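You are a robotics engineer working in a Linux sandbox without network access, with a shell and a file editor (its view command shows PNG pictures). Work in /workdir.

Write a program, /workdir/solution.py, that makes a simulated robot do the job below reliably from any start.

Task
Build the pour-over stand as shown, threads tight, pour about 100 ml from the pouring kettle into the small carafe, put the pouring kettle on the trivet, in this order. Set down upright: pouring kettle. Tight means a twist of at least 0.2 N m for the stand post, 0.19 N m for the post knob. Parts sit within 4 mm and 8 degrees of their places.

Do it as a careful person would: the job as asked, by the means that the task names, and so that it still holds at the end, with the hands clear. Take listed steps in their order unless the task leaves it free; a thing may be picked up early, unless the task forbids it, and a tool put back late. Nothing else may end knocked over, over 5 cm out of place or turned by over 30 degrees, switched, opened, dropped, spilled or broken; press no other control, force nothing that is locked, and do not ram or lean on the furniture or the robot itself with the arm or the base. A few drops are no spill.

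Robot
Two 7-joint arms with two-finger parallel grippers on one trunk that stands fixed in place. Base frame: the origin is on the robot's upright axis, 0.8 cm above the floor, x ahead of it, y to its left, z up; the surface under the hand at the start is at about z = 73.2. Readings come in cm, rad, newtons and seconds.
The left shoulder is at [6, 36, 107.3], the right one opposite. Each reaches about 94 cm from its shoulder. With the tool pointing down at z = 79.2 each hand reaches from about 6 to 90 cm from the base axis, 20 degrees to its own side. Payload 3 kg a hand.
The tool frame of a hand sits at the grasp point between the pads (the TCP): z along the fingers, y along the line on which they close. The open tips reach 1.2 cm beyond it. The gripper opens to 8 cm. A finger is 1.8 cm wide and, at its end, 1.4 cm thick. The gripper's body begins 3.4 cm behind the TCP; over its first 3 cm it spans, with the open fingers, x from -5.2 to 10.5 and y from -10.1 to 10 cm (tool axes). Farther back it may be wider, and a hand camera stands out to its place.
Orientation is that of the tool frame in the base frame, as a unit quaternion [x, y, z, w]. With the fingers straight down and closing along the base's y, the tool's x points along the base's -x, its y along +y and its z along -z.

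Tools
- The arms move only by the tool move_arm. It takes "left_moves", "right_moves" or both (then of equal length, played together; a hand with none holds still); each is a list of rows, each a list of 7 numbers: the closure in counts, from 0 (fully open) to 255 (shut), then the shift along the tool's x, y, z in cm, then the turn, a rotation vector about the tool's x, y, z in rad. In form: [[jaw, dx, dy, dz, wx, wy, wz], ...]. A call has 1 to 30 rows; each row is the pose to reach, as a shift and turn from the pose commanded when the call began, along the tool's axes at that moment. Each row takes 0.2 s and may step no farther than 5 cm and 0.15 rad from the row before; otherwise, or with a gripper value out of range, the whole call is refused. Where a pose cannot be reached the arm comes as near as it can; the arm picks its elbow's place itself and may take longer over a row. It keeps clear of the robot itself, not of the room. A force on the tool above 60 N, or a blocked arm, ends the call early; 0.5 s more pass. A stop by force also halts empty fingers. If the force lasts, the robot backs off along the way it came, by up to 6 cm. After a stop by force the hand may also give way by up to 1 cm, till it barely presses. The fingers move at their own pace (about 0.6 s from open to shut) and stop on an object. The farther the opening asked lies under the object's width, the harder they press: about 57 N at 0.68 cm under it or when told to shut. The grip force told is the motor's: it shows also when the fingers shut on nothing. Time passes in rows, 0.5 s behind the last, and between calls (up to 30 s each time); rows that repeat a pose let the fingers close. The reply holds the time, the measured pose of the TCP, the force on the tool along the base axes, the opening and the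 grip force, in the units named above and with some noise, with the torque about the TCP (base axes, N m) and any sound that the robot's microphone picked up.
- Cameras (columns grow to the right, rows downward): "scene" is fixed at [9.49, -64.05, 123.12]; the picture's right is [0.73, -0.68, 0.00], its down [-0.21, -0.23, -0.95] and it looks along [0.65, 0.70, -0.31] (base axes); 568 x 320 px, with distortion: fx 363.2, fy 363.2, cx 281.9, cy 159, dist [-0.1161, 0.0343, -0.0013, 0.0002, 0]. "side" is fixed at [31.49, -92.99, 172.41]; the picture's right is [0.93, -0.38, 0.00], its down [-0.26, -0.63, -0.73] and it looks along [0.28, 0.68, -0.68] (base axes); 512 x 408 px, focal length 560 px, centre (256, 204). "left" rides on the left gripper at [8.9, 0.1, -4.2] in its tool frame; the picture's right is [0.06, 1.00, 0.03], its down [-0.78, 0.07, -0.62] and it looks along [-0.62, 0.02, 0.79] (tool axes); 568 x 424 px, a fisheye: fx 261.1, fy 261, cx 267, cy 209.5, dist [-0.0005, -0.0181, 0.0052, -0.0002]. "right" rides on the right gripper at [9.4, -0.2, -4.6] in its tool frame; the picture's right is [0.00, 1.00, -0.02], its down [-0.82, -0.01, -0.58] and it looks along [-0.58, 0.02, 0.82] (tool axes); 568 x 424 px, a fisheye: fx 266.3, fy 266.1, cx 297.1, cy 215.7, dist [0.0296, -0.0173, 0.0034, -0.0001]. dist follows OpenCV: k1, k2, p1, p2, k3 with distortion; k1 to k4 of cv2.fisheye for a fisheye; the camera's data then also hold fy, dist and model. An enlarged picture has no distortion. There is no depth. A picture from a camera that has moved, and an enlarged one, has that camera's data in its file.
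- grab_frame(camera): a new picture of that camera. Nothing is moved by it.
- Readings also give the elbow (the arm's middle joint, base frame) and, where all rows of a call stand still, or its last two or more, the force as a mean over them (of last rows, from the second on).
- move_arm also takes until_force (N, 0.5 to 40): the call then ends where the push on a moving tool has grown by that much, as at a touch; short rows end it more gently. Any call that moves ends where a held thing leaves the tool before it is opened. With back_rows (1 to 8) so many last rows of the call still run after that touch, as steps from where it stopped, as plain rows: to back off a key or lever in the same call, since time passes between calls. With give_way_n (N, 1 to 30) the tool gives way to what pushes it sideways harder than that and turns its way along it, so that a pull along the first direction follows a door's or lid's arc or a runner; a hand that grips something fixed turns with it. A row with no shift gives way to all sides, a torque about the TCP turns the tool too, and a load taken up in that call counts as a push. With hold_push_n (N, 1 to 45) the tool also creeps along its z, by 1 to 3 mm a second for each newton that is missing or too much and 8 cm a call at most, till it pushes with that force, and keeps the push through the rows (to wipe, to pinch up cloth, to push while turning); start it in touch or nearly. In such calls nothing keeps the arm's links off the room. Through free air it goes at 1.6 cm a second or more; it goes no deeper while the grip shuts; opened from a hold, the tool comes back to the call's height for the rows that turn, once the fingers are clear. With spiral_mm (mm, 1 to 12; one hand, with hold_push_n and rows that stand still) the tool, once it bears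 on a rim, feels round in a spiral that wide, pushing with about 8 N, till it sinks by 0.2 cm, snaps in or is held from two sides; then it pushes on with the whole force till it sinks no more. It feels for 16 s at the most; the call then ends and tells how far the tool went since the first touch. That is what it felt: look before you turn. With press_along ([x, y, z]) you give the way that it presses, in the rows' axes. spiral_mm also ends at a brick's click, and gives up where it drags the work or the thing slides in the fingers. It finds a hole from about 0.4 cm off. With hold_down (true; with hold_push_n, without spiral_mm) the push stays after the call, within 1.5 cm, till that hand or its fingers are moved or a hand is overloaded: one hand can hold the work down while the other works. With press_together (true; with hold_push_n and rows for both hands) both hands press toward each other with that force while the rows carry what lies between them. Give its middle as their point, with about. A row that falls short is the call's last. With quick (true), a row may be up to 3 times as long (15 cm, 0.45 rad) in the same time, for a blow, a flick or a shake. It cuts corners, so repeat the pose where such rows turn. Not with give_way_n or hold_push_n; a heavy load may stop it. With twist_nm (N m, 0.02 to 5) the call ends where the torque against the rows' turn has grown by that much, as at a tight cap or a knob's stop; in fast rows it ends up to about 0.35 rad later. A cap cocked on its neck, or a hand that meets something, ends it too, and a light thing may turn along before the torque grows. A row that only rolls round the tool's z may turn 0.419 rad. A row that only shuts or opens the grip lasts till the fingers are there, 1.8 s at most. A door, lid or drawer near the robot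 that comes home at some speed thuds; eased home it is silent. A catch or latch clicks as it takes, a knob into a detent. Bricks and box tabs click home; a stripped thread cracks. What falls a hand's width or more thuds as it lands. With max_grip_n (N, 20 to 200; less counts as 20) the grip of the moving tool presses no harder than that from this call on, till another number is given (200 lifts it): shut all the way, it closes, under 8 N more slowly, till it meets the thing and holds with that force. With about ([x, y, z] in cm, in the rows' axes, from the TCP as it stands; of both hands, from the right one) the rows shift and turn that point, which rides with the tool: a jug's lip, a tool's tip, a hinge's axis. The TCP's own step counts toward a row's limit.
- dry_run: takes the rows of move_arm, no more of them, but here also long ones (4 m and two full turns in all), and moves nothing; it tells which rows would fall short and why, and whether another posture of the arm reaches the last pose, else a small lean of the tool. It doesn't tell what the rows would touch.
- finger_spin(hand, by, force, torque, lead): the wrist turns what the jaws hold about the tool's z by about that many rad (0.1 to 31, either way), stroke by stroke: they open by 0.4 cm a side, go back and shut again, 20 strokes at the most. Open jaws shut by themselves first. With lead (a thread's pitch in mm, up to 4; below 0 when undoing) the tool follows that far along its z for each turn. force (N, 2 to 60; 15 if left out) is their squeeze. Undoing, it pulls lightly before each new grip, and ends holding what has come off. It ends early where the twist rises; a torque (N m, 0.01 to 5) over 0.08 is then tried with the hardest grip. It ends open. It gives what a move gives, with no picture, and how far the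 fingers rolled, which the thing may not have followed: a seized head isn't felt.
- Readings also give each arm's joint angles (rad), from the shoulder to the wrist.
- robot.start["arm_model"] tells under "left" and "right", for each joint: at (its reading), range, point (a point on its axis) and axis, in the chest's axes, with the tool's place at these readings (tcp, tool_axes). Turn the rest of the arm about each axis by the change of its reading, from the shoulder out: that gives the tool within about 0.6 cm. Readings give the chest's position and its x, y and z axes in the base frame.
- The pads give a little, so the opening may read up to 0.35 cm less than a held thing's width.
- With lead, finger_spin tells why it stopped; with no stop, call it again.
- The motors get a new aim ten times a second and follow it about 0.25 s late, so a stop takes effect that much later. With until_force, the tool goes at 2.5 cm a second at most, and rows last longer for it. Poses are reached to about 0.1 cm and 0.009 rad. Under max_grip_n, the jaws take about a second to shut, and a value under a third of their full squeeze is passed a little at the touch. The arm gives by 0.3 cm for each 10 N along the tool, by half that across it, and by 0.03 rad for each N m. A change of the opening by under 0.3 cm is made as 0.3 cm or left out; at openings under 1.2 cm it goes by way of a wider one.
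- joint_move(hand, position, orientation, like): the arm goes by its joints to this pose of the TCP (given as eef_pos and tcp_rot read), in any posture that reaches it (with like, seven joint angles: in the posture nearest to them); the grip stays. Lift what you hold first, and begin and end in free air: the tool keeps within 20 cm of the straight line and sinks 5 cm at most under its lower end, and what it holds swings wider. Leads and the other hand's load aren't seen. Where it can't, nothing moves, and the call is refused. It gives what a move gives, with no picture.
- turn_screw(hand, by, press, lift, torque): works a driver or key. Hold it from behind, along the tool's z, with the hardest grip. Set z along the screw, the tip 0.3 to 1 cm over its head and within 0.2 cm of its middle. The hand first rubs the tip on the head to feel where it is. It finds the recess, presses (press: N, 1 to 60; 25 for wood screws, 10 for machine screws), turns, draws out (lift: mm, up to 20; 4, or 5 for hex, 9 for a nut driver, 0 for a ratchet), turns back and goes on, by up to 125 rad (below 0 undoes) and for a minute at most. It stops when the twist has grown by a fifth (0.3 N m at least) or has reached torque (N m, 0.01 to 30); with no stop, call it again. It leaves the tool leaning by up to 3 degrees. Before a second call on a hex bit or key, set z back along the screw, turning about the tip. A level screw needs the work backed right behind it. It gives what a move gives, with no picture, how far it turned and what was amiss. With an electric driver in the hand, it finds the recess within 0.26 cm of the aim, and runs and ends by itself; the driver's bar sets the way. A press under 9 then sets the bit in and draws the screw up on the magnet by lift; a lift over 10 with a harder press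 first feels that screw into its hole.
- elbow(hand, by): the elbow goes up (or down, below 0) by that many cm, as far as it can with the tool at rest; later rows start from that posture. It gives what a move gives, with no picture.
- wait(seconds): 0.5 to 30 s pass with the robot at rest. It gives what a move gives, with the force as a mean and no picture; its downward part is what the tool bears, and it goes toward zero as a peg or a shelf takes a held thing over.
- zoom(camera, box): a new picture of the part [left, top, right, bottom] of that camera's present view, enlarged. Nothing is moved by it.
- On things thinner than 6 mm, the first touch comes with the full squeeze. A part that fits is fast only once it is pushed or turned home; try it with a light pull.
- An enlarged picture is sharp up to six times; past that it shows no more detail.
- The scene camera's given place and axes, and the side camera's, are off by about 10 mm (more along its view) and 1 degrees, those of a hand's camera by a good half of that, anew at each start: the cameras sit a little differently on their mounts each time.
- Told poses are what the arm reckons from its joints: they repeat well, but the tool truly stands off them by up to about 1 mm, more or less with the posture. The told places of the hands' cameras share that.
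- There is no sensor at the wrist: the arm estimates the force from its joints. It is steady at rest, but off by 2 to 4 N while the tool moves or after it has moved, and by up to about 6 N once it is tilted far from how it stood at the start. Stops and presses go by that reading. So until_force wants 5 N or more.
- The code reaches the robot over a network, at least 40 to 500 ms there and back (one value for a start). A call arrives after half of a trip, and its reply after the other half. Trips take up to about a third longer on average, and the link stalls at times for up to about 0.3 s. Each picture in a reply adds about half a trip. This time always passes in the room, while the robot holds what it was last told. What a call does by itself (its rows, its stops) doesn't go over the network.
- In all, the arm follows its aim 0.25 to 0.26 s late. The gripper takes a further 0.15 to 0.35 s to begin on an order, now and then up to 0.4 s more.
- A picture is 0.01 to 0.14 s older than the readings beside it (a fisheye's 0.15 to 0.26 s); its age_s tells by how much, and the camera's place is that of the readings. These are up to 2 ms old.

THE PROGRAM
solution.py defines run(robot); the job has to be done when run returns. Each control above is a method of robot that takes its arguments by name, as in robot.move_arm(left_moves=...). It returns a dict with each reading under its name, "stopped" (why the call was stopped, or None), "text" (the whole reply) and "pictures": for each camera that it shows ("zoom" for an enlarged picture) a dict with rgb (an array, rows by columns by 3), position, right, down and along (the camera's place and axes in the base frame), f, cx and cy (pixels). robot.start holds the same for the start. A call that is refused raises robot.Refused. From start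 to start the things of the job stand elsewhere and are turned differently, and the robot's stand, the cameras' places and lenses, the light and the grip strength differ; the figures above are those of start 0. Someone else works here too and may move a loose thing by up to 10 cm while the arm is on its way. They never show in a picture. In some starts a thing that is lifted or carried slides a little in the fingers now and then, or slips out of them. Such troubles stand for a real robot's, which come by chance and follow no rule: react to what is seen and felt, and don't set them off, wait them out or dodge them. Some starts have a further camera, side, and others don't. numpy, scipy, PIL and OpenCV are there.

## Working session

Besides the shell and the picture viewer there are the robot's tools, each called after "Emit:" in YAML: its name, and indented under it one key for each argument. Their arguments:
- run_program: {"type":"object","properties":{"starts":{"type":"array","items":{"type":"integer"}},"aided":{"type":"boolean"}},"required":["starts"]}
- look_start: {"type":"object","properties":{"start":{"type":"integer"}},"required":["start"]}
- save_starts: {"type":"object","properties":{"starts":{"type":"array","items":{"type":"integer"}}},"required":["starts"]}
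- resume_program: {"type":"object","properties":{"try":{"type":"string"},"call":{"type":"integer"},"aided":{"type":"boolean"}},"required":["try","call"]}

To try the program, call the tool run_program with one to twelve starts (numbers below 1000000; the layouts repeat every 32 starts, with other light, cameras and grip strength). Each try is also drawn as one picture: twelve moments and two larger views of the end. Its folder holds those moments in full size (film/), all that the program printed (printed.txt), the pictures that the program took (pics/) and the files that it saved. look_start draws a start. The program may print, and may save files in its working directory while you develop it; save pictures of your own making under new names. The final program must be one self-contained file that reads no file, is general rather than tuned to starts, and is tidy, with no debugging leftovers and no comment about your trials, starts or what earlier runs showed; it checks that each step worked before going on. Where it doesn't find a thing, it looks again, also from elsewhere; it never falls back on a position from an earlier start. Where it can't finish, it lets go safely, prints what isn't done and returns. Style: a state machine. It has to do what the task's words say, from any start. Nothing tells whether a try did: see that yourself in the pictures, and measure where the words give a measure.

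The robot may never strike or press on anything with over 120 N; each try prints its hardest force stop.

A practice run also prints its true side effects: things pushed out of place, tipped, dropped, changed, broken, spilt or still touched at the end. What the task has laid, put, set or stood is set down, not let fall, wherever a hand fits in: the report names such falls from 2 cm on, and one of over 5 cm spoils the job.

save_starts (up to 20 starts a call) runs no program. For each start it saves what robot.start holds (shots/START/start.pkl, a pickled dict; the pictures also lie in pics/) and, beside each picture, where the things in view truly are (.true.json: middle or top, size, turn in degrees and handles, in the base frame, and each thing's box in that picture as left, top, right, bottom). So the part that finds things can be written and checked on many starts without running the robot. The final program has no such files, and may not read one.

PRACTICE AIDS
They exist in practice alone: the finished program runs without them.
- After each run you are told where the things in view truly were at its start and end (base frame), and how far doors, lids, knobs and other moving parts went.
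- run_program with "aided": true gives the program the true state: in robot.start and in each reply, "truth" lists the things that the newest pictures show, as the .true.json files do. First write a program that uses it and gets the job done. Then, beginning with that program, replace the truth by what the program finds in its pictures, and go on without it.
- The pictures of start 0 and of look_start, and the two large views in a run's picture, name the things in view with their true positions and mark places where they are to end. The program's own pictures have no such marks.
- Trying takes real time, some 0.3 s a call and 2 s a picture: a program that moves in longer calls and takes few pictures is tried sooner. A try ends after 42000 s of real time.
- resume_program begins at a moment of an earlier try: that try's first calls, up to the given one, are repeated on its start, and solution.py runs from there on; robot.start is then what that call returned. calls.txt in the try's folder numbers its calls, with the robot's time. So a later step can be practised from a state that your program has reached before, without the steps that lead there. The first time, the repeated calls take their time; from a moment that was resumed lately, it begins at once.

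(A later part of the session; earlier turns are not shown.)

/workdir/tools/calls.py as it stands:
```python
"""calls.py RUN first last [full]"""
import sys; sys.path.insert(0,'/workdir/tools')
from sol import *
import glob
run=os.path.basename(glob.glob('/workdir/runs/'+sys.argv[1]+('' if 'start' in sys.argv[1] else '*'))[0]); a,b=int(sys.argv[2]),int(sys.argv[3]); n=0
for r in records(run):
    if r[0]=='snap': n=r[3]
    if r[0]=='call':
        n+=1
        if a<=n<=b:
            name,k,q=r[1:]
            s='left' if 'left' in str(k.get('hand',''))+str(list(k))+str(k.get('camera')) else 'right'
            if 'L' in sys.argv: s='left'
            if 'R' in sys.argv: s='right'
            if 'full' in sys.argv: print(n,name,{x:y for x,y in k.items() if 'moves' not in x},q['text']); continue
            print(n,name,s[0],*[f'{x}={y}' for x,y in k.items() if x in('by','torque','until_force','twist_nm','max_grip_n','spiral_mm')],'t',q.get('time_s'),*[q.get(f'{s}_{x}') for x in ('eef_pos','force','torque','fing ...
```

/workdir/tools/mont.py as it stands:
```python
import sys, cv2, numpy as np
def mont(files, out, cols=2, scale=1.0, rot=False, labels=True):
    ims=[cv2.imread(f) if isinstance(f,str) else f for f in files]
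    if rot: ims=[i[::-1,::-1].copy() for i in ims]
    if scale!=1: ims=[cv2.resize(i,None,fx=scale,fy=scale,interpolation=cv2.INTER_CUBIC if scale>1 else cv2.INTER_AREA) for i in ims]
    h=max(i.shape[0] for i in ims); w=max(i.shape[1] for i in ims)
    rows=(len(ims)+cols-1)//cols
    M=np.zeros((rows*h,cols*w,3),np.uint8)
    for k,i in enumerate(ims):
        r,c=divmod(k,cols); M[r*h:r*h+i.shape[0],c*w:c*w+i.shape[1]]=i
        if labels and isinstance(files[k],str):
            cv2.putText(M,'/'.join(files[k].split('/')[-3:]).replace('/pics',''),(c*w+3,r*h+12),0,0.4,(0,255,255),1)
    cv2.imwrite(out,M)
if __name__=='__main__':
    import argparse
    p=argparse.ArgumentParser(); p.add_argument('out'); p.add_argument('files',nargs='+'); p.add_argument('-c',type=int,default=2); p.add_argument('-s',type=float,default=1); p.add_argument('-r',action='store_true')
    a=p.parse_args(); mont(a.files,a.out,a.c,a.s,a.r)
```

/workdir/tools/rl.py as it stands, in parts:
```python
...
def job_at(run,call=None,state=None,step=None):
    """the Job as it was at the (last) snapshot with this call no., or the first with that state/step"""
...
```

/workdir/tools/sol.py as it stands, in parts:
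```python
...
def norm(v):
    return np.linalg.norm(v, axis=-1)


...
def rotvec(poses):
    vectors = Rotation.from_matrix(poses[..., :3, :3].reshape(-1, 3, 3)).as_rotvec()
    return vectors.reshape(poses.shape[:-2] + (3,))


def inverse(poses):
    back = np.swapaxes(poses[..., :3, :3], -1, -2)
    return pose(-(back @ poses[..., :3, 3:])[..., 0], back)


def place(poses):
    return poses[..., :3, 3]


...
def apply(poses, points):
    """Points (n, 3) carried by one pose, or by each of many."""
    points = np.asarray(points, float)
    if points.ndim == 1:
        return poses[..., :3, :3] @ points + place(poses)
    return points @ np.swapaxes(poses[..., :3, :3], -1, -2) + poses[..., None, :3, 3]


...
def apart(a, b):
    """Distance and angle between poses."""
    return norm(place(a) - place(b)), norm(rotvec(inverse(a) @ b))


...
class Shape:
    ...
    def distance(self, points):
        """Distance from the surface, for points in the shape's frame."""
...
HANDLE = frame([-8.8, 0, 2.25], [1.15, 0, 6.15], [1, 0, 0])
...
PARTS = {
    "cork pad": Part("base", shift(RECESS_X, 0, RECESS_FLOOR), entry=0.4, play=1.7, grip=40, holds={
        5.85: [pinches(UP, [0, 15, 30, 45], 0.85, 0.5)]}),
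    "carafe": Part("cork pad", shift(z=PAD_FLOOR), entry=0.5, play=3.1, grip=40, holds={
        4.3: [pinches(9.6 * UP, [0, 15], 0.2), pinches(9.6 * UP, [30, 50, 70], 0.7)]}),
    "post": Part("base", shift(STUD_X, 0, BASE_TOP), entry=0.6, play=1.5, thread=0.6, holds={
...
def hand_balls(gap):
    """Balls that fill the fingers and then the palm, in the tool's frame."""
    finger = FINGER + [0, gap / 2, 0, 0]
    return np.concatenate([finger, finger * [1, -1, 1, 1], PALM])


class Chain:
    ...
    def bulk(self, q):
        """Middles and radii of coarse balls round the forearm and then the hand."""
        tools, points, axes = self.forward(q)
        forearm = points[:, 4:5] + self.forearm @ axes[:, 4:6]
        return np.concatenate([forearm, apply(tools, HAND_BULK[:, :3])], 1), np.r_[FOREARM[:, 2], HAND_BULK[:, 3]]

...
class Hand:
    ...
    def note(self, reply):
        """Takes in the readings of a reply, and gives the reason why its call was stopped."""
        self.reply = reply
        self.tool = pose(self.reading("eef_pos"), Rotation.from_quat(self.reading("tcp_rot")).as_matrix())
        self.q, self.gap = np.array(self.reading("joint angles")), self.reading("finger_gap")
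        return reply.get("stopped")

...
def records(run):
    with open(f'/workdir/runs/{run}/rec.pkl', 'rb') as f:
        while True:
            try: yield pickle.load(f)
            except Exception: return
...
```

View /workdir/tmp/a.png

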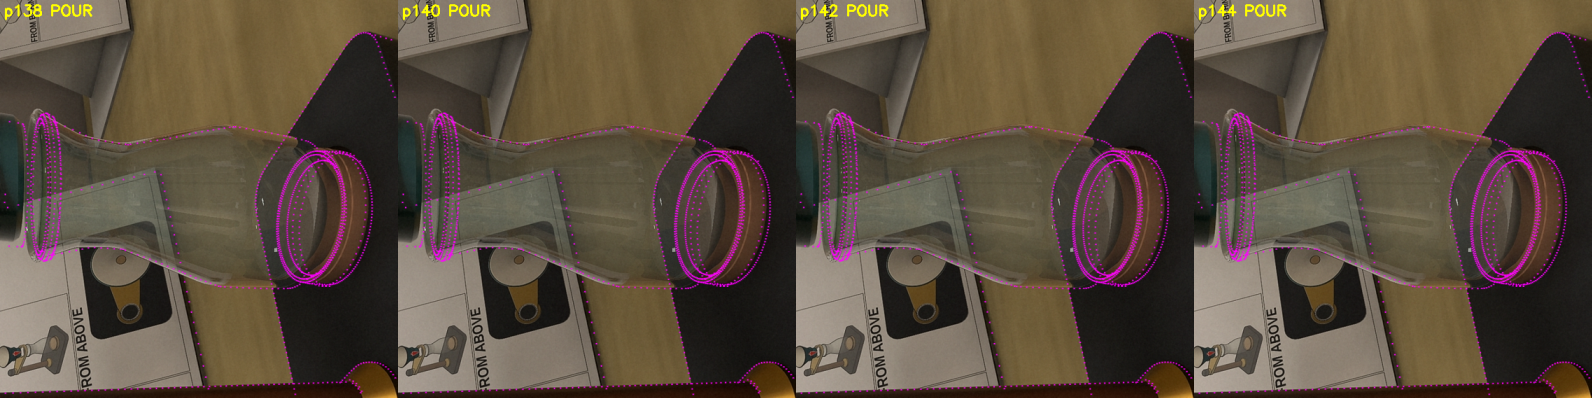

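```bash
cd /workdir/tools && cat > kgrasp.py <<'EOF'
"""kgrasp.py GLOB: kettle grasp used, grip force, total pivot"""
from rl import *
for d in sorted(glob.glob(f'/workdir/runs/{sys.argv[1]}_*')):
    first=last=None; F=None; L=[]
    for r in records(os.path.basename(d)):
        if r[0]=='call': rep=r[3]
        if r[0]=='dev' and r[1]=='hold' and r[2]['name']=='kettle': L.append(r[2]['rot'])
        if r[0]!='pic': continue
        m=r[2]
        if m['held']=='kettle':
            if first is None: first=m['hold']; side=m['side']; F=rep[side+'_grasp_force']; W=rep[side+'_force']; gap=m['gap']
            last=m['hold']
    if first is None: continue
    g=inverse(first); G=PARTS['kettle'].grasps; i=np.argmin([apart(g,x)[1] for x in G]); h=inverse(HANDLE)@g
    print(os.path.basename(d),side,'F',F,'gap',gap,'grasp',i,'y',g[:3,1],'z',g[:3,2],'p',g[:3,3],'pivot',np.degrees(rotvec(inverse(first)@last)),'max step %.1f'%norm(np.array(L)).max())
EOF
python kgrasp.py 050; python kgrasp.py 04[67]; python rl.py 050:1 114,118,126,169 4 0.7
```

```text
050_start0 right F 57.0 gap 1.98 grasp 6 y [-0.92 -0.36  0.17] z [ 0.15 -0.71 -0.68] p [-7.93  0.17  7.27] pivot [ 0.29 -0.04 -0.  ] max step 0.2
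050_start1 right F 43.9 gap 1.97 grasp 6 y [-0.91 -0.37  0.17] z [ 0.16 -0.71 -0.69] p [-7.94  0.2   7.27] pivot [23.97  8.63 -5.83] max step 15.9
050_start12 right F 54.1 gap 1.98 grasp 0 y [-0.92  0.35  0.17] z [ 0.15  0.72 -0.68] p [-7.95 -0.21  7.23] pivot [-0.09 -0.18  0.04] max step 0.4
050_start14 right F 33.7 gap 1.97 grasp 6 y [-0.92 -0.36  0.17] z [ 0.15 -0.71 -0.68] p [-7.92  0.15  7.3 ] pivot [ 0.26  0.2  -0.25] max step 0.4
050_start15 right F 64.8 gap 1.96 grasp 6 y [-0.91 -0.37  0.17] z [ 0.16 -0.71 -0.68] p [-7.96  0.25  7.24] pivot [ 0.44  0.09 -0.06] max step 0.5
050_start2 right F 36.2 gap 1.98 grasp 0 y [-0.92  0.36  0.18] z [ 0.15  0.72 -0.68] p [-7.94 -0.19  7.27] pivot [0.04 0.03 0.09] max step 0.3
050_start4 right F 54.9 gap 1.95 grasp 7 y [-0.92 -0.35  0.18] z [ 0.27 -0.88 -0.39] p [-7.99  0.31  7.27] pivot [ 0.44  0.46 -0.27] max step 0.8
050_start7 right F 46.7 gap 1.98 grasp 6 y [-0.92 -0.36  0.17] z [ 0.15 -0.71 -0.68] p [-7.97  0.23  7.19] pivot [ 0.61  0.22 -0.18] max step 0.6
046_start0 right F 56.8 gap 1.98 grasp 21 y [-0.47  0.88  0.08] z [ 0.42  0.3  -0.86] p [-7.99 -0.08  7.39] pivot [-0.29 -0.45 -0.22] max step 0.5
046_start1 left F 43.8 gap 2.0 grasp 12 y [ 0.83  0.54 -0.16] z [ 0.2  -0.54 -0.82] p [-7.96  0.18  7.36] pivot [0.31 0.66 0.73] max step 0.6
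046_start2 right F 36.2 gap 2.01 grasp 21 y [-0.47  0.88  0.09] z [ 0.41  0.31 -0.86] p [-8.01 -0.09  7.35] pivot [-1.01  1.86 -0.2 ] max step 1.1
046_start4 right F 55.2 gap 2.0 grasp 12 y [ 0.83  0.54 -0.15] z [ 0.2  -0.54 -0.82] p [-7.94  0.14  7.3 ] pivot [0.38 1.74 1.19] max step 1.1
046_start8 right F 50.1 gap 1.99 grasp 33 y [-0. -1. -0.] z [ 0.5   0.   -0.87] p [-8.05 -0.    7.42] pivot [ 0.08 -0.8  -0.08] max step 0.9
046_start9 right F 63.7 gap 2.0 grasp 26 y [-0.47 -0.88  0.09] z [ 0.05 -0.12 -0.99] p [-7.88  0.02  7.37] pivot [ 0.99  0.42 -0.76] max step 1.0
047_start10 left F 49.9 gap 1.98 grasp 27 y [-0. -1.  0.] z [ 0.77 -0.   -0.64] p [-8.07  0.    6.53] pivot [0.04 2.47 0.32] max step 1.0
047_start11 left F 67.2 gap 2.0 grasp 27 y [-0. -1. -0.] z [ 0.77  0.   -0.64] p [-7.99 -0.    6.55] pivot [-1.46  4.01  0.1 ] max step 1.2
047_start14 right F 34.6 gap 1.96 grasp 27 y [-0. -1.  0.] z [ 0.77 -0.   -0.64] p [-7.99 -0.    6.49] pivot [-1.61 89.95 -0.1 ] max step 15.2
047_start3 right F 34.4 gap 2.0 grasp 10 y [ 0.83 -0.54 -0.15] z [ 0.2   0.54 -0.82] p [-7.96 -0.17  7.36] pivot [-0.43  0.68  0.1 ] max step 1.0
047_start5 right F 58.1 gap 2.0 grasp 24 y [ 0.47  0.88 -0.09] z [ 0.04 -0.12 -0.99] p [-7.95  0.06  7.36] pivot [ 1.13  1.88 -0.23] max step 1.1
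047_start6 right F 60.9 gap 2.0 grasp 24 y [ 0.47  0.88 -0.09] z [ 0.04 -0.12 -0.99] p [-7.93  0.04  7.35] pivot [1.04 1.25 0.97] max step 1.0
047_start8 right F 49.7 gap 1.98 grasp 33 y [ 0. -1.  0.] z [ 0.5  -0.   -0.87] p [-8.09 -0.    7.42] pivot [-0.16  1.72  0.21] max step 0.7
```

View /workdir/tmp/a.png

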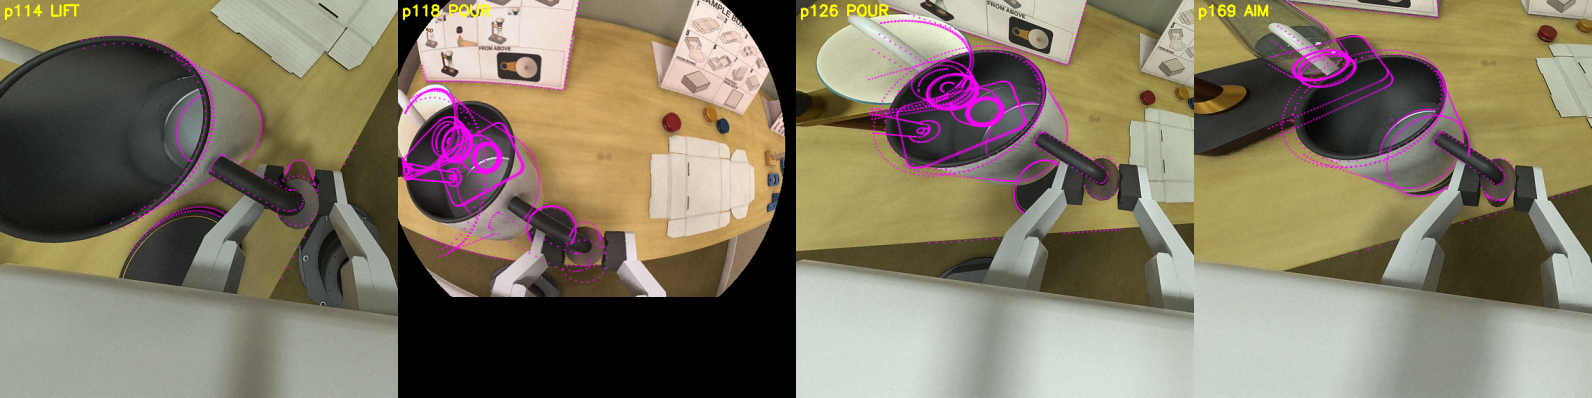

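```bash
cd /workdir && for f in runs/04[67]_*/log.txt runs/050_*/log.txt; do awk -v f=$f '/^SEAT/{s=$2 $3; via=($0~/via/)} /^    seat/{ if(!via) printf "%s:%s ", substr(s,3,4), substr($3,6)} /^    spiral/{printf "(sp %s) ", substr($3,6)} END{print " " substr(f,6,11)}' $f; done
```

```text
cork:0.21 (sp -0.19) cara:-0.18 cara:-0.26 cara:0.01 post:-0.31 bras:3.0 (sp -0.3) knob:-0.1 (sp -0.1) drip:-0.06 kett:0.03  046_start0/
cork:0.31 (sp -0.11) cara:0.04 post:-0.03 bras:-0.05 knob:0.03 (sp 0.02) drip:2.27 (sp 0.01) kett:0.11  046_start1/
cork:0.09 cara:-0.21 post:-0.23 bras:-0.12 knob:-0.05 (sp -0.05) drip:-0.0 kett:0.01  046_start2/
cork:0.36 (sp -0.15) cara:0.16 post:0.04 bras:3.03 (sp -0.11) knob:0.05 (sp 0.06) drip:2.2 (sp -0.09) kett:0.17  046_start4/
cork:0.1 cara:0.21 post:0.63 (sp -0.1) bras:1.7 (sp -0.14) knob:0.11 (sp 0.11)  046_start5/
cork:0.29 (sp -0.16) cara:0.0  046_start6/
cork:0.21 (sp -0.12) cara:-0.18 post:-0.22 bras:-0.21 knob:-0.08 (sp -0.09) drip:-0.05 kett:-0.16  046_start8/
cork:0.35 (sp -0.11) cara:0.3 (sp 0.42) cara:0.02 post:0.61 (sp -0.21) bras:-0.01 knob:0.09 (sp 0.09) drip:0.08 kett:0.5  046_start9/
cork:-0.07 cara:0.03 post:-0.29 bras:1.52 (sp -0.16) knob:-0.0 (sp -0.11) drip:-0.08 kett:-0.06  047_start10
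cork:0.07 cara:0.2 post:0.56 (sp -0.16) bras:-0.04 knob:0.02 (sp 0.03) drip:0.16 kett:0.18  047_start11
cork:0.42 (sp 0.18) cara:0.2 post:-0.04 bras:-0.04 knob:0.06 (sp -0.01)  047_start12
cork:0.17 cara:0.14 post:-0.03 bras:-0.08  047_start13
cork:0.41 (sp -0.09) cara:0.28 (sp 0.18) post:0.0 bras:-0.15 knob:0.04 (sp 0.12) drip:0.12  047_start14
cork:0.35 (sp 0.08) cara:0.42 (sp 0.39) post:0.0 bras:2.44 (sp 1.5)  047_start15
cork:0.15 cara:0.22 post:-0.04 bras:3.16 (sp -0.21) knob:0.04 (sp 0.06) drip:0.13 kett:0.18  047_start3/
cork:0.3 (sp 0.14) cara:0.34 (sp 0.36) post:0.04 bras:0.02 knob:0.09 (sp -0.08) drip:0.17 kett:0.08  047_start5/
cork:0.39 (sp -0.15) cara:-0.12 post:0.53 (sp -0.24) bras:1.59 (sp -0.16) knob:0.04 (sp 0.01) drip:0.07 kett:0.1  047_start6/
cork:0.21 (sp -0.19) cara:0.11 post:0.49 (sp -0.23)  047_start7/
cork:0.19 (sp -0.17) cara:0.03 post:-0.22 bras:2.88 (sp -0.36) knob:-0.03 (sp -0.04) drip:-0.06 kett:-0.1  047_start8/
cork:0.17 cara:-0.03 post:-0.29 bras:-0.19 knob:-0.07 (sp -0.07) drip:-0.03 kett:0.08  050_start0/
cork:0.46 (sp -0.02) cara:0.14 post:-0.0 bras:-0.06 knob:0.07 (sp -0.1) drip:2.11 (sp 0.14) kett:0.2  050_start1/
cork:0.19 (sp 0.2) cara:0.13 post:0.0 bras:-0.09 knob:0.11 (sp 0.07) drip:0.17 kett:0.19  050_start12
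cork:0.44 (sp -0.12) cara:0.19 post:-0.03 bras:0.93 (sp -0.15) knob:0.04 (sp 0.01) drip:0.1 kett:0.2  050_start14
cork:0.24 (sp 0.03) cara:0.38 (sp 0.36) post:-0.03 bras:-0.14 knob:0.02 (sp 0.15) drip:0.12 kett:0.19  050_start15
cork:0.04 cara:0.02 post:0.38 (sp -0.38) bras:-0.09 knob:-0.04 (sp -0.06) drip:-0.05 kett:0.08  050_start2/
cork:0.33 (sp -0.16) cara:0.17 post:-0.1 bras:-0.2 knob:0.04 (sp -0.08) drip:0.07 kett:0.1  050_start4/
cork:-0.01 cara:0.17 post:-0.04 bras:-0.06 knob:0.03 (sp 0.14) drip:0.19 kett:0.2  050_start7/
```

```bash
cd /workdir && cat src/f_scene.py
```

```text
from e_kinematics import *


# ---------------------------------------------------------------- where things are

LYING_POST = shift(-9, 0, 1.9) @ turn(y=np.radians(93))
COUNTER = [((8, 4.1, -80), (70, 200, 16.9)), ((5.5, 8.5, -80), (8, 200, 13)), ((36, 4.9, 0), (70, 200, 38))]
LOOSE = ["kettle", "trivet", "dripper", "brass arm", "post", "cork pad", "carafe", "knob"]


def wedge_distance(points, right_end, left_end):
    """Distance from a leaflet that leans back from its front edge at x = 0."""
    x, y, z = np.moveaxis(points, -1, 0)
    return np.max([0.47 * z - 0.88 * x, z - 26.5, right_end - y, y - left_end], 0)


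class Scene:
    """The poses of the room and of the things that rest in it."""

    def __init__(self):
        self.shapes, self.poses, self.built = build_shapes(), {}, ["base"]
        self.clutter = np.zeros((0, 3))

    @property
    def table(self):
        return self.poses["room"][2, 3]

    def solids(self, *but):
        return [(self.shapes[name], at) for name, at in self.poses.items()
                if name not in but and isinstance(self.shapes[name], Shape)]

    def move(self, name, at):
        """Sets a thing's pose; all that is built goes along with a part of the stand."""
        for other in self.built if name in self.built else ():
            if other != name:
                self.poses[other] = at @ inverse(self.poses[name]) @ self.poses[other]
        self.poses[name] = at

    def seat(self, name):
        return self.poses[PARTS[name].parent] @ PARTS[name].seat

    def add_to_stand(self, name):
        if name != "kettle":
            self.poses[name], self.built = self.seat(name), list(dict.fromkeys([*self.built, name]))

    def clearance(self, middles, radii, but=(), depth=40):
        """For each set of balls (sets, balls, 3), the least distance from the furniture and the things, up to 5 cm.
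        Beside the leaflet, the table counts as free to this depth."""
        room = apply(inverse(self.poses["room"]), middles)
        beside_leaflet = apply(inverse(self.poses["room"]) @ self.poses["leaflet"], [0, -21, 0])[1]
        least = np.min([*(box_distance(room, *box) for box in COUNTER), 68 - room[..., 0],
                        wedge_distance(room - [depth, 0, 0], -200, beside_leaflet),
                        wedge_distance(apply(inverse(self.poses["leaflet"]), middles), -21, 21)], 0)
        least = np.minimum((least - radii).min(1) - 0.5, 5)
        low, high = middles.min(1), middles.max(1)
        for shape, at in self.solids(*but):
            near = box_distance(apply(at, shape.middle), low, high) < shape.radius + np.max(radii) + least
            gaps = shape.distance(apply(inverse(at), middles[near])) - radii
            least[near] = np.minimum(least[near], gaps.min(1))
        return least

    def free_places(self, name):
        """Poses on the bare table in which a thing can be put down for a while: (places, turns, 4, 4)."""
        spots = apply(self.poses["room"], np.mgrid[4:32:1.5, -70:-6:1.5, 0:1].reshape(3, -1).T)
        room = np.minimum(apply(inverse(self.poses["room"]), spots)[:, 0] + 3, 11)
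        room = np.minimum(room, -2 - apply(inverse(self.poses["room"]), spots)[:, 1])
        for points in [apply(at, other.hull) for other, at in self.solids(name)] + [self.clutter]:
            room = np.minimum(room, norm(spots[:, None, :2] - points[:, :2]).min(1, initial=11))
        merit, chosen = np.where(room > 3.5, room - 0.1 * norm(spots[:, :2] - [56, 0]), -np.inf), []
        while len(chosen) < 6 and np.isfinite(merit.max()):
            chosen.append(spots[merit.argmax()])
            merit[norm(spots - chosen[-1]) < 10] = -np.inf
        spots, is_round = pose(np.reshape(chosen, (-1, 1, 3))), PARTS[name].round
        rests = all_round(1 if is_round else 12) @ shift(-self.shapes[name].middle[0])
        if name == "post" and abs(self.poses.get(name, LYING_POST)[2, 2]) < 0.5:
            rests = np.concatenate([rests, all_round(8) @ LYING_POST])
        poses = (spots @ rests).reshape(-1, 4, 4)
        return poses[[self.stands_free(name, at) for at in poses], None] @ all_round(12 if is_round else 1)

    def stands_free(self, name, at):
        """Whether the thing would be clear of all others, with its foot on the bare table."""
        hull = apply(at, self.shapes[name].hull)
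        foot = hull[hull[:, 2] < self.table + 0.8]
        return (norm(foot[:, None, :2] - self.clutter[:, :2]).min(initial=9) > 1 and self.clearance(hull[None], 0, [name])[0] > 1.5
                and np.all(apply(inverse(self.poses["room"]), foot)[:, :2] * [1, -1] > 1))

    def foreseen(self, name):
        """The scene as it will be when it is this thing's turn."""
        later = self.without()
        for other in list(PARTS)[:list(PARTS).index(name)]:
            later.poses[other] = later.seat(other)
        later.built = ["base", *list(PARTS)[:list(PARTS).index(name)]]
        return later

    def without(self, *names):
        scene = copy(self)
        scene.poses = {name: at for name, at in self.poses.items() if name not in names}
        return scene

    def note_clutter(self, pictures):
        """Marks where the table is covered by something that is no thing of the job."""
        spots = apply(self.poses["room"], np.mgrid[1.5:38, -80:-1.5, 0:1].reshape(3, -1).T)
        votes = np.zeros(len(spots))
        for picture in pictures:
            seen = in_sight(picture, spots, self.solids()) & (self.clearance(spots[:, None], 0) > 1.5)
            if seen.any():
                votes[seen] += 0.4 - picture.tones(spots[seen])[:, WARM]
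        self.clutter = spots[votes > 0.5]

    def overlaps(self, name, at, but):
        points = apply(at, self.shapes[name].hull)
        return np.mean(self.clearance(points[:, None], 0, [*but, *self.built * (name in self.built)], 68) < 0.25) > 0.1

    def is_seated(self, name):
        """Whether a thing is in its place, or on its thread over it."""
        off, middle = inverse(self.seat(name)) @ self.poses[name], self.shapes[name].middle * UP
        aside, leeway = apply(off, middle) - middle, {"kettle": 0.8, "dripper": 0.7, "carafe": 0.55}.get(name, 0.45)
        return bool(norm(aside[:2]) < leeway and abs(aside[2]) < PARTS[name].thread + 0.5 and off[2, 2] > np.cos(0.12)
                    and (name != "brass arm" or abs(yaw_of(off)) < 0.06))

    def likeness(self, name, at, pictures, covers):
        """How well the pictures bear the pose out, with 1 for just well enough; None if it is out of sight."""
        shares = support(self.shapes[name], at, pictures, covers)
        if shares is None:
            return None
        return shares[0] / 0.45 if name == "carafe" else shares[0] * ramp(shares[1], -0.5, 0.3) / 0.66

    def refit(self, name, at, pictures, covers, reaches=(0.8, 0.4, 0.2, 0.12)):
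        """A resting thing's pose, made to fit the pictures."""
        lying = abs(at[2, 2]) < 0.9
        turns = lying or name in ("base", "kettle") or (name == "brass arm" and name not in self.built)
        axes = frame(apply(at, self.shapes[name].middle), UP, at[:3, 2 if lying else 0])
        on_thread = name in ("post", "knob") and name not in self.built and at[2, 3] > self.table + 1
        freedom = (2, 2, 0.3 * (lying or on_thread), 0, 0.05 * lying, 0.2 * turns)
        return fit(self.shapes[name], at, pictures, freedom, covers, axes, reaches)

    def refit_held(self, name, hold, picture, far=False):
        """The likeness of a thing between the fingers, and how it sits there after a small or a far slide or turn."""
        shape, tool = self.shapes[name], picture.tool
        if far:
            pivot, swing = np.meshgrid(np.arange(-1.2, 1.2, 0.07), [0] if PARTS[name].round else np.linspace(-0.4, 0.4, 11))
            holds = turn(y=pivot.ravel()) @ turn(*np.outer(hold[:3, 2], swing)) @ hold
            starts = likeliest(shape, tool @ holds, np.mgrid[-2:2:0.3, 0:1, -2:2:0.3].reshape(3, -1).T @ tool[:3, :3].T, [picture], 8)
        else:
            starts = [*shift(z=[0, -0.35, -0.7, -1.1, 0.4]) @ tool @ hold, *tool @ turn(y=[-0.25, -0.1, 0.1, 0.25]) @ hold,
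                      *tool @ shift(x=[-0.5, 0.5]) @ hold]
        poses = [fit(shape, start, [picture], (0.1, 0.03, 0.2, 0.01, 0.04, 0.03), (), tool, (0.3, 0.15, 0.08)) for start in starts]
        merit = [(self.likeness(name, at, [picture], ()) or 0) * (1 - 0.03 * min(np.sqrt(k), 3)) for k, at in enumerate(poses)]
        return max(merit), inverse(tool) @ poses[np.argmax(merit)]

    def moved(self, pictures, covers=()):
        """The loose things that should be in plain sight in the pictures, but are not where they were seen."""
        names = []
        for name in (name for name in LOOSE if name in self.poses and name not in self.built):
            hull, hiding = apply(self.poses[name], self.shapes[name].hull), [*self.solids(name), *covers]
            showing = [picture for picture in pictures if in_sight(picture, hull, hiding).mean() > 0.7]
            likeness = self.likeness(name, self.refit(name, self.poses[name], showing, hiding, (0.5, 0.25)), showing, hiding)
            if (likeness or 2) < 1.1: dev("around", name=name, like=likeness)  # DEV
            if likeness is not None and likeness < 0.8:
                names.append(name)
        return names

    def on_table(self, name, sweep, covers):
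        """Poses in which the swept pictures may show the thing resting on the table."""
        shape, pictures, turns = self.shapes[name], sweep.pictures, np.arange(60) * np.pi / 30
        starts = sweep.find(shape, np.eye(4), turns if name in ("base", "kettle", "brass arm") else np.zeros(1), 6)
        if name == "post":
            lying = [self.refit(name, at, pictures, covers) for at in sweep.find(shape, LYING_POST, turns, 8)]
            lying.sort(key=lambda at: self.likeness(name, at, pictures, covers) or 0)
            offsets = np.mgrid[-0.7:0.8:0.7, -0.9:1:0.3, -4:4.1:0.5].reshape(3, -1).T
            for at in lying[-2:]:
                turned = at @ pose(shape.middle) @ turn(x=np.linspace(-0.15, 0.15, 9)) @ pose(-shape.middle)
                starts += [at, *likeliest(shape, turned, offsets @ at[:3, :3].T, pictures, 3)]
        return [self.refit(name, at, pictures, covers) for at in starts]

    def near_seat(self, name, pictures, covers):
        """Poses in which the pictures may show the thing at its seat, or stuck on the way there."""
        shape, part = self.shapes[name], PARTS[name]
        starts = [*shift(z=[0, part.thread + part.entry]) @ self.seat(name)]
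        if name == "brass arm":
            swing, droop = np.mgrid[-3.1:3.1:0.06, 0.04:0.3:0.1].reshape(2, -1)
            starts += [*likeliest(shape, starts[0] @ turn(z=swing) @ turn(y=droop), np.outer(np.arange(0, 3, 0.4), UP), pictures, 5)]
        return [fit(shape, at, pictures, (0.5, 0.5, 0.5, 0.05, 0.05, 0.2 * (not part.round)), covers) for at in starts]

    def search(self, names, pictures, middle, span, least=1.15):
        """Looks for the things within the span of a point and at their seats. Gives those that it doesn't find."""
        for picture in pictures:
            picture.gauge(apply(self.poses["room"], np.mgrid[2:38, -70:-2, 0:1].reshape(3, -1).T))
        sweep, missing = Sweep(pictures, middle - span, middle + span, self.table), list(names)
        for name in names:
            covers = self.solids(*(other for other in missing if other != "base" or name == "base"))
            found = [at for at in self.on_table(name, sweep, covers) if not self.overlaps(name, at, missing)]
            if name in PARTS and PARTS[name].parent in self.built:
                found += self.near_seat(name, pictures, covers)
            merit = [self.likeness(name, at, pictures, covers) or 0 for at in found]
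            dev("search", name=name, merit=sorted(merit)[:-4:-1])  # DEV
            if max(merit, default=0) >= least:
                self.move(name, found[np.argmax(merit)])
                missing.remove(name)
                hull = apply(self.poses[name], self.shapes[name].hull)
                self.clutter = self.clutter[norm(self.clutter[:, None, :2] - hull[:, :2]).min(1) > 1.5]
        return missing

    def find_room(self, pictures, middle):
        """Finds the base near a point at about the table's height, then the table's corner and the leaflet behind the base."""
        for picture in pictures:
            picture.gauge(middle + np.mgrid[-12:16, -25:15, 0:1].reshape(3, -1).T)

        def best_fit(name, poses, least):
            poses = [fit(self.shapes[name], at, pictures, (3, 3, name == "base", 0, 0, 0.15), reaches=(1.8, 0.9, 0.5, 0.3))
                     for at in poses]
            merit = [self.likeness(name, at, pictures, ()) or 0 for at in poses]
            dev("room", name=name, merit=merit)  # DEV
            if max(merit) < least:
                raise Trouble(f"the {name} was not found")
            return poses[np.argmax(merit)]

        def swept(name, near, span, yaws):
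            return Sweep(pictures, near - span, near + span, near[2], 0.8, 1.1).find(self.shapes[name], np.eye(4), yaws, 4)

        base = best_fit("base", swept("base", middle, 48, np.arange(48) * np.pi / 24), 0.9)
        room = best_fit("room", swept("room", place(base), 70, np.arange(-0.5, 0.5, 0.035)), 0.9)
        behind, aside, yaw = np.mgrid[14:30, -20:21, -0.45:0.46:0.05].reshape(3, -1)
        tries = pose(place(base), room[:3, :3]) @ shift(behind, aside) @ turn(z=yaw)
        points, tangents, _ = (v[::3] for v in self.shapes["leaflet"].edges)
        points, tangents = apply(tries, points), apply(pose(rotation=tries[:, :3, :3]), tangents)
        score = sum((picture.edginess(points, tangents, 1.1) * picture.shows(points)).sum(1) for picture in pictures)
        self.poses = {"base": base, "room": room, "leaflet": best_fit("leaflet", tries[np.argsort(-score)[:4]], 0.7)}

    def refit_room(self, pictures):
        for name in ("room", "leaflet"):
            self.poses[name][2, 3] = self.poses["base"][2, 3]
            self.poses[name] = fit(self.shapes[name], self.poses[name], pictures, (1, 1, 0, 0, 0, 0.03), reaches=(1, 0.5))
```

```bash
cd /workdir && grep -n "Trouble" runs/050_start7/log.txt runs/050_start2/log.txt | cut -c1-120; awk '/^PLAN \[.post/,/^SCREW/' runs/050_start2/log.txt | cut -c1-150
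```

```text
runs/050_start7/log.txt:72:Trouble in LIFT: the post sags in the fingers
runs/050_start7/log.txt:162:Trouble in LIFT: the brass arm sags in the fingers
runs/050_start7/log.txt:171:Trouble in PICK: the hand met something on its way to the brass arm
runs/050_start7/log.txt:205:Trouble in AIM: the left hand did not arrive: stopped in row 13 (left hand): the held thing 
runs/050_start2/log.txt:51:Trouble in CARRY: the left hand did not arrive: stopped (left hand): the held thing left the 
runs/050_start2/log.txt:130:Trouble in LIFT: the post has left the fingers
PLAN ['post'] right  call 158 t 250.5 cpu 42 cost 0.8
PICK ['post'] left via call 158 t 250.5 cpu 50 cost 19.7
    measure p56 post by=[-0.02 -0.01  0.04] like=1.47 err=[-0.05  0.01 -0.12]
    measure p57 post by=[ 0.06  0.01 -0.02] like=1.46 err=[ 0.01  0.02 -0.12]
LIFT ['post'] left via call 170 t 276.1 cpu 50 cost 19.7
    hold p58 post by=[0.01 0.   0.02] rot=[ 0.    0.18 -0.06] like=1.49 err=[-0.01  0.02 -0.16]
CARRY ['post'] left via call 172 t 278.5 cpu 51 cost 19.7
AIM ['post'] left via call 175 t 287.6 cpu 52 cost 1.0
    hold p59 post by=[0.   0.   0.03] rot=[-0.    5.16  0.08] like=1.35 err=[-0.02 -0.   -0.29]
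    hold p61 post by=[ 0.   -0.   -0.01] rot=[ 0.   -0.24  0.05] like=1.46 err=[-0.    0.03 -0.25]
    aim p61 miss=[-0.06 -0.03]
SEAT ['post'] left via call 179 t 291.1 cpu 52 cost 1.0
    seat p61 high=-0.14
RELEASE ['post'] left via call 180 t 296.5 cpu 52 cost 1.0
PLAN ['post'] left via call 182 t 300.9 cpu 52 cost 1.0
PICK ['post'] right via call 182 t 300.9 cpu 59 cost 8.2
    measure p63 post by=[ 0.14 -0.   -0.17] like=1.48 err=[ 0.1   0.04 -0.19]
    measure p64 post by=[-0.05 -0.01 -0.1 ] like=1.48 err=[ 0.05  0.03 -0.27]
LIFT ['post'] right via call 195 t 329.7 cpu 59 cost 8.2
    hold p65 post by=[ 0. -0.  0.] rot=[ 0.02  0.3  -0.08] like=1.48 err=[ 0.07  0.02 -0.17]
CARRY ['post'] right via call 197 t 332.1 cpu 60 cost 8.2
AIM ['post'] right via call 200 t 338.4 cpu 61 cost 1.0
    hold p66 post by=[ 0. -0.  0.] rot=[0.   0.07 0.07] like=1.46 err=[-0.06  0.07 -0.2 ]
    hold p68 post by=[ 0. -0. -0.] rot=[-0.    0.05  0.06] like=1.46 err=[ 0.01  0.11 -0.2 ]
    aim p68 miss=[-0.06  0.16]
SEAT ['post'] right via call 204 t 341.4 cpu 61 cost 1.0
    seat p68 high=-0.11
RELEASE ['post'] right via call 205 t 346.1 cpu 61 cost 1.0
PLAN ['post'] right via call 207 t 350.5 cpu 61 cost 1.0
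PICK ['post'] right  call 207 t 350.5 cpu 63 cost 1.7
    measure p70 post by=[-0.01  0.16 -0.  ] like=1.28 err=[-0.07  0.09 -0.13]
    measure p71 post by=[-0.03  0.03 -0.  ] like=1.29 err=[-0.09  0.12 -0.13]
LIFT ['post'] right  call 217 t 365.6 cpu 63 cost 1.7
Trouble in LIFT: the post has left the fingers
RECOVER ['post'] right  call 218 t 368.0 cpu 63 cost 1.7
SEARCH ['post'] right  call 219 t 369.2 cpu 63 cost 1.7
    search p73 post merit=[1.42 0.3  0.28]
SEARCH ['post'] right  call 227 t 378.5 cpu 66 cost 0.8
PLAN ['post'] right  call 227 t 378.5 cpu 66 cost 0.8
PICK ['post'] right  call 227 t 378.5 cpu 68 cost 1.7
    measure p75 post by=[ 0.    0.01 -0.  ] like=1.34 err=[ 0.02  0.05 -0.13]
    measure p76 post by=[-0.01 -0.01 -0.  ] like=1.3 err=[ 0.01  0.04 -0.13]
LIFT ['post'] right  call 236 t 394.8 cpu 68 cost 1.7
    hold p77 post by=[-0.01 -0.    0.28] rot=[ 0.05 -0.17  0.  ] like=1.37 err=[-0.02  0.04 -0.35]
CARRY ['post'] right  call 238 t 397.1 cpu 69 cost 1.7
AIM ['post'] right  call 241 t 402.4 cpu 69 cost 0.9
    hold p78 post by=[-0.01 -0.   -0.04] rot=[ 0.01 -0.29 -0.  ] like=1.43 err=[-0.08  0.06 -0.31]
    measure p80 base by=[ 0.09 -0.04  0.  ] like=1.33 err=[ 0.01  0.02 -0.08]
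    hold p81 post by=[-0.   -0.   -0.02] rot=[-0.    0.05 -0.  ] like=1.4 err=[-0.1   0.11 -0.28]
    aim p81 miss=[-0.02  0.11]
    hold p82 post by=[-0.    0.   -0.01] rot=[0.   0.02 0.  ] like=1.41 err=[-0.1   0.07 -0.3 ]
    aim p82 miss=[ 0.11 -0.14]
    hold p83 post by=[-0.  0. -0.] rot=[-0.    0.02  0.  ] like=1.41 err=[-0.11  0.1  -0.3 ]
    aim p83 miss=[-0.04  0.08]
SEAT ['post'] right  call 250 t 409.0 cpu 70 cost 0.9
    hold p84 post by=[-0.  0.  0.] rot=[-0.01 -0.02 -0.  ] like=1.41 err=[-0.08  0.08 -0.35]
    seat p84 high=0.38
    ! move_arm  stopped in row 3 (right hand): it sank and bears again, or is held from two sides; the commanded pose is now the measured one {}
    spiral p84 high=-0.38 found=stopped in row 3 (right hand): it sank and bears again, or is held from two sides; the commanded pose is now the measu
SCREW ['post'] right  call 253 t 417.7 cpu 70 cost 0.9
```

```bash
cd /workdir && grep -B5 -A9 "Trouble" runs/050_start7/log.txt | cut -c1-150
```

```text
PICK ['post'] left via call 111 t 183.9 cpu 33 cost 24.2
    measure p42 post by=[-0.13  0.11 -0.13] like=1.4 err=[-0.02  0.08 -0.28]
    measure p43 post by=[-0.1   0.03  0.03] like=1.47 err=[-0.11  0.1  -0.29]
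LIFT ['post'] left via call 121 t 202.7 cpu 33 cost 24.2
    hold p44 post by=[ 0.  -0.   0.1] rot=[ 0.04  5.05 -0.45] like=1.39 err=[-0.22  0.04 -0.18]
Trouble in LIFT: the post sags in the fingers
RECOVER ['post'] left via call 124 t 209.2 cpu 34 cost 24.2
SEARCH ['post'] left via call 126 t 214.2 cpu 34 cost 24.2
    search p46 post merit=[1.32 1.31 1.31]
SEARCH ['post'] left via call 135 t 226.7 cpu 36 cost 0.9
PLAN ['post'] left via call 135 t 226.7 cpu 36 cost 0.9
PICK ['post'] left via call 135 t 226.7 cpu 41 cost 24.5
    measure p48 post by=[ 0.04 -0.21  0.03] like=1.44 err=[-0.02 -0.02 -0.14]
    measure p49 post by=[-0.04  0.04 -0.05] like=1.47 err=[-0.06  0.03 -0.16]
LIFT ['post'] left via call 145 t 251.3 cpu 41 cost 24.5
--
PICK ['brass arm'] right  call 259 t 469.2 cpu 57 cost 2.8
    measure p83 brass arm by=[ 0.01 -0.07  0.  ] like=1.45 err=[ 0.06 -0.02 -0.14]
    measure p84 brass arm by=[ 0.01 -0.01  0.  ] like=1.41 err=[ 0.08 -0.03 -0.14]
LIFT ['brass arm'] right  call 272 t 492.8 cpu 59 cost 2.8
    hold p86 brass arm by=[ 1.9  -0.01  0.03] rot=[ -0.03 -19.97  -0.3 ] like=1.36 err=[ 0.09 -0.1  -0.04]
Trouble in LIFT: the brass arm sags in the fingers
RECOVER ['brass arm'] right  call 276 t 502.7 cpu 62 cost 2.8
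SEARCH ['brass arm'] right  call 278 t 507.3 cpu 62 cost 2.8
    search p88 brass arm merit=[1.49 0.88 0.78]
SEARCH ['brass arm'] right  call 290 t 527.3 cpu 66 cost 0.8
PLAN ['brass arm'] right  call 290 t 527.3 cpu 66 cost 0.8
PICK ['brass arm'] left  call 290 t 527.3 cpu 67 cost 2.8
    measure p90 brass arm by=[-0.01  0.06 -0.  ] like=1.49 err=[-0.01  0.03 -0.14]
    measure p91 brass arm by=[-0.01 -0.05 -0.  ] like=1.42 err=[-0.04 -0.02 -0.14]
Trouble in PICK: the hand met something on its way to the brass arm
RECOVER ['brass arm'] left  call 299 t 545.1 cpu 67 cost 2.8
SEARCH ['brass arm'] left  call 301 t 549.3 cpu 68 cost 2.8
    search p93 brass arm merit=[1.49 0.88 0.78]
SEARCH ['brass arm'] left  call 310 t 561.1 cpu 71 cost 0.8
PLAN ['brass arm'] left  call 310 t 561.1 cpu 71 cost 0.8
PICK ['brass arm'] left  call 310 t 561.1 cpu 71 cost 3.0
    measure p95 brass arm by=[-0.13  0.01 -0.  ] like=1.39 err=[-0.09  0.02 -0.14]
    measure p96 brass arm by=[ 0.01  0.01 -0.  ] like=1.39 err=[-0.08  0.03 -0.14]
LIFT ['brass arm'] left  call 320 t 581.1 cpu 72 cost 3.0
--
    hold p106 knob by=[ 0.01  0.   -0.01] rot=[-0.    0.03 -0.  ] like=1.34 err=[-0.07  0.03 -0.17]
CARRY ['knob'] left via call 350 t 631.3 cpu 77 cost 10.5
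AIM ['knob'] left via call 355 t 642.9 cpu 78 cost 1.2
    hold p107 knob by=[0.   0.   0.03] rot=[-0.   -5.74 -0.  ] like=1.29 err=[ 0.03  0.02 -0.19]
    ! move_arm  stopped in row 13 (left hand): the held thing left the tool; the commanded pose is now the measured one {}
Trouble in AIM: the left hand did not arrive: stopped in row 13 (left hand): the held thing left the tool; the commanded pose is now the measured one
RECOVER ['knob'] left via call 358 t 646.7 cpu 78 cost 1.2
SEARCH ['knob'] left via call 360 t 650.5 cpu 78 cost 1.2
    search p110 knob merit=[1.49 0.51 0.25]
SEARCH ['knob'] left via call 368 t 660.9 cpu 79 cost 0.8
PLAN ['knob'] left via call 368 t 660.9 cpu 79 cost 0.8
PICK ['knob'] left  call 368 t 660.9 cpu 80 cost 2.1
    measure p112 knob by=[-0.08 -0.13  0.  ] like=1.47 err=[-0.05 -0.05 -0.19]
    measure p113 knob by=[0.04 0.02 0.  ] like=1.47 err=[-0.01 -0.03 -0.19]
LIFT ['knob'] left  call 378 t 677.1 cpu 81 cost 2.1
```

```bash
cd /workdir/tools && python calls.py 050_start7 295 300 L | cut -c1-260; python - <<'EOF'
from rl import *
job=job_at('050:7',call=290); sc=job.scene
tool=sc.poses['brass arm']@job.grasp
print(job.grasp, place(tool), sc.table)
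n=0
for r in records('050_start7'):
    if r[0]=='call':
        n+=1
        if n==299:
            h=job.hands[0]; h.note(r[3]); print(h.tool, h.gap, r[3]['left_force'], r[3]['left_torque'], r[3]['stopped'])
            b=hand_balls(h.gap); P=apply(h.tool,b[:,:3]); print('table',(P[:,2]-b[:,3]).min()-sc.table)
            for k,at in sc.poses.items():
                if isinstance(sc.shapes[k],Shape):
                    g=sc.shapes[k].distance(apply(inverse(at),P))-b[:,3]; m,rad=h.chain.bulk(h.q[None]); g2=sc.shapes[k].distance(apply(inverse(at),m[0]))-rad
                    print(k,g.min().round(2),b[g.argmin()],g2.min().round(2))
EOF
```

```text
295 grab_frame l t None None None None None 
296 zoom l t None None None None None 
297 move_arm l until_force=8 t 542.0 [55.83, 7.55, 80.01] [0.8, 0.7, 1.5] [-0.04, -0.05, 0.25] 4.21 
298 zoom l t None None None None None 
299 move_arm l until_force=8 t 545.1 [55.95, 9.03, 77.07] [0.5, -0.2, 2.4] [-0.14, -0.01, 0.16] 4.21 stopped in row 10 (left hand): the force
300 move_arm l max_grip_n=200 t 546.0 [55.95, 9.03, 77.07] [0.4, -0.3, 2.3] [-0.14, -0.01, 0.17] 4.21 
[[-0.79  0.48 -0.38  0.31]
 [ 0.43  0.88  0.21 -0.17]
 [ 0.44  0.   -0.9   2.44]
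 [ 0.    0.    0.    1.  ]] [55.91  9.05 76.9 ] 74.45640729068275
[[ 0.05  1.    0.02 55.95]
 [ 0.9  -0.05  0.44  9.03]
 [ 0.44 -0.   -0.9  77.07]
 [ 0.    0.    0.    1.  ]] 4.21 [0.5, -0.2, 2.4] [-0.14, -0.01, 0.16] stopped in row 10 (left hand): the force on the tool changed by as much as was asked; the commanded pose now lies on the row's line, as far along as the tool got
table 1.2954668289977178
base 1.49 [-1.2  8.3 -5.3  2.4] 1.81
kettle 22.39 [-1.2  8.3 -8.9  2.4] 19.27
trivet 8.53 [-3.6  0.  -6.   2.2] 9.01
knob 9.02 [ 1.2  8.3 -5.3  2.4] 9.33
cork pad 4.13 [-1.2  8.3 -5.3  2.4] 5.0
carafe 2.27 [-1.2  8.3 -5.3  2.4] 2.31
dripper 2.8 [10.2  0.  -5.1  2.2] 3.03
post 1.25 [ 1.2  8.3 -5.3  2.4] 1.99
brass arm 0.52 [-0.4  2.6  0.7  0.5] -0.85
```

```bash
cd /workdir/tools && python - <<'EOF'
from rl import *
n=0
for r in records('050_start7'):
    if r[0]=='pic' and 88<=r[3]<=97: print(r[3],{k[:10]:(v['centre']) for k,v in r[2]['truth'].items() if k in ('stand base','brass arm','cone dripper','stand post','trivet')})
    if r[0]=='call':
        n+=1
        if n==299: print(r[3]['text']); print(np.array(r[2]['left_moves']))
EOF
grep -c "met something" ../runs/04[367]_*/log.txt ../runs/050_*/log.txt | grep -v ":0"; python rl.py 050:7 89,91,94,96 4 0.7 plain
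```

```text
88 {'brass arm': [58.3, 4.5, 75.6], 'cone dripp': [56.8, 23.7, 78.2], 'stand post': [68.5, 10.9, 85.4]}
89 {'brass arm': [58.3, 4.5, 75.6], 'cone dripp': [56.8, 23.7, 78.2], 'stand post': [68.5, 10.9, 85.4], 'stand base': [71.6, 5.7, 76.1], 'trivet': [63.6, -10.5, 75.0]}
90 {'brass arm': [58.3, 4.5, 75.6], 'cone dripp': [56.8, 23.7, 78.2], 'stand post': [68.5, 10.9, 85.4], 'stand base': [71.6, 5.7, 76.1], 'trivet': [63.6, -10.5, 75.0]}
91 {'brass arm': [58.3, 4.5, 75.6], 'cone dripp': [56.8, 23.7, 78.2], 'stand post': [68.5, 10.9, 85.4], 'stand base': [71.6, 5.7, 76.1], 'trivet': [63.6, -10.5, 75.0]}
time_s: 545.1
left_eef_pos: [55.95, 9.03, 77.07]
left_tcp_rot: [0.707, 0.671, 0.161, -0.156]
left_force: [0.5, -0.2, 2.4]
left_torque: [-0.14, -0.01, 0.16]
left_finger_gap: 4.21
left_grasp_force: 0.0
left_joint angles: [0.641, 0.668, -0.059, 1.918, -0.464, 0.855, -0.674]
left_elbow: [27.19, 20.79, 127.01]
right_eef_pos: [38.82, -56.11, 137.96]
right_tcp_rot: [-0.347, 0.935, -0.056, 0.043]
right_force: [0.3, 0.2, -1.6]
right_torque: [-0.08, 0.22, 0.1]
right_finger_gap: 4.23
right_grasp_force: 0.0
right_joint angles: [-0.515, -0.501, -0.021, 1.801, -0.014, 1.7, -1.248]
right_elbow: [-0.99, -32.19, 138.99]
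left joints allow a turn about the tool's z of: [3.142, -3.665]
chest position: [0.0, 0.01, 107.32]
chest axes: [[1.0, 0.0, 0.0], [0.0, 1.0, 0.0], [0.0, 0.0, 1.0]]
stopped in row 10 (left hand): the force on the tool changed by as much as was asked; the commanded pose now lies on the row's line, as far along as the tool got
[[121.     0.    -0.     0.08  -0.     0.     0.  ]
 [121.     0.    -0.     0.33  -0.     0.     0.  ]
 [121.     0.    -0.     0.71  -0.     0.     0.  ]
 [121.     0.    -0.     1.19  -0.     0.     0.  ]
 [121.     0.    -0.01   1.73  -0.     0.     0.  ]
 [121.     0.    -0.01   2.26  -0.     0.     0.  ]
 [121.     0.    -0.01   2.75  -0.     0.     0.  ]
 [121.     0.    -0.01   3.13  -0.     0.     0.  ]
 [121.     0.    -0.01   3.37  -0.     0.     0.  ]
 [121.     0.    -0.01   3.46  -0.01   0.     0.  ]
 [121.     0.    -0.01   3.46  -0.01   0.     0.  ]
 [121.     0.    -0.01   3.46  -0.01   0.     0.  ]]
92 {'brass arm': [58.3, 4.5, 75.6], 'cone dripp': [56.8, 23.7, 78.2], 'stand post': [68.5, 10.9, 85.4], 'stand base': [71.6, 5.7, 76.1], 'trivet': [63.6, -10.5, 75.0]}
93 {'brass arm': [58.3, 4.5, 75.6], 'cone dripp': [56.8, 23.7, 78.2], 'stand post': [68.5, 10.9, 85.4], 'stand base': [71.6, 5.7, 76.1], 'trivet': [63.6, -10.5, 75.0]}
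94 {'brass arm': [58.3, 4.5, 75.6], 'cone dripp': [56.8, 23.7, 78.2], 'stand post': [68.5, 10.9, 85.4], 'stand base': [71.6, 5.7, 76.1], 'trivet': [63.6, -10.5, 75.0]}
95 {'brass arm': [58.3, 4.5, 75.6], 'cone dripp': [56.8, 23.7, 78.2], 'stand post': [68.5, 10.9, 85.4], 'stand base': [71.6, 5.7, 76.1], 'trivet': [63.6, -10.5, 75.0]}
96 {'brass arm': [58.3, 4.5, 75.6], 'cone dripp': [56.8, 23.7, 78.2], 'stand post': [68.5, 10.9, 85.4], 'stand base': [71.6, 5.7, 76.1], 'trivet': [63.6, -10.5, 75.0]}
97 {'brass arm': [58.3, 4.5, 79.6], 'cone dripp': [56.8, 23.7, 78.2], 'stand post': [68.5, 10.9, 85.4], 'stand base': [71.6, 5.7, 76.1], 'trivet': [63.6, -10.5, 75.0]}
../runs/047_start12/log.txt:1
../runs/050_start7/log.txt:1
```

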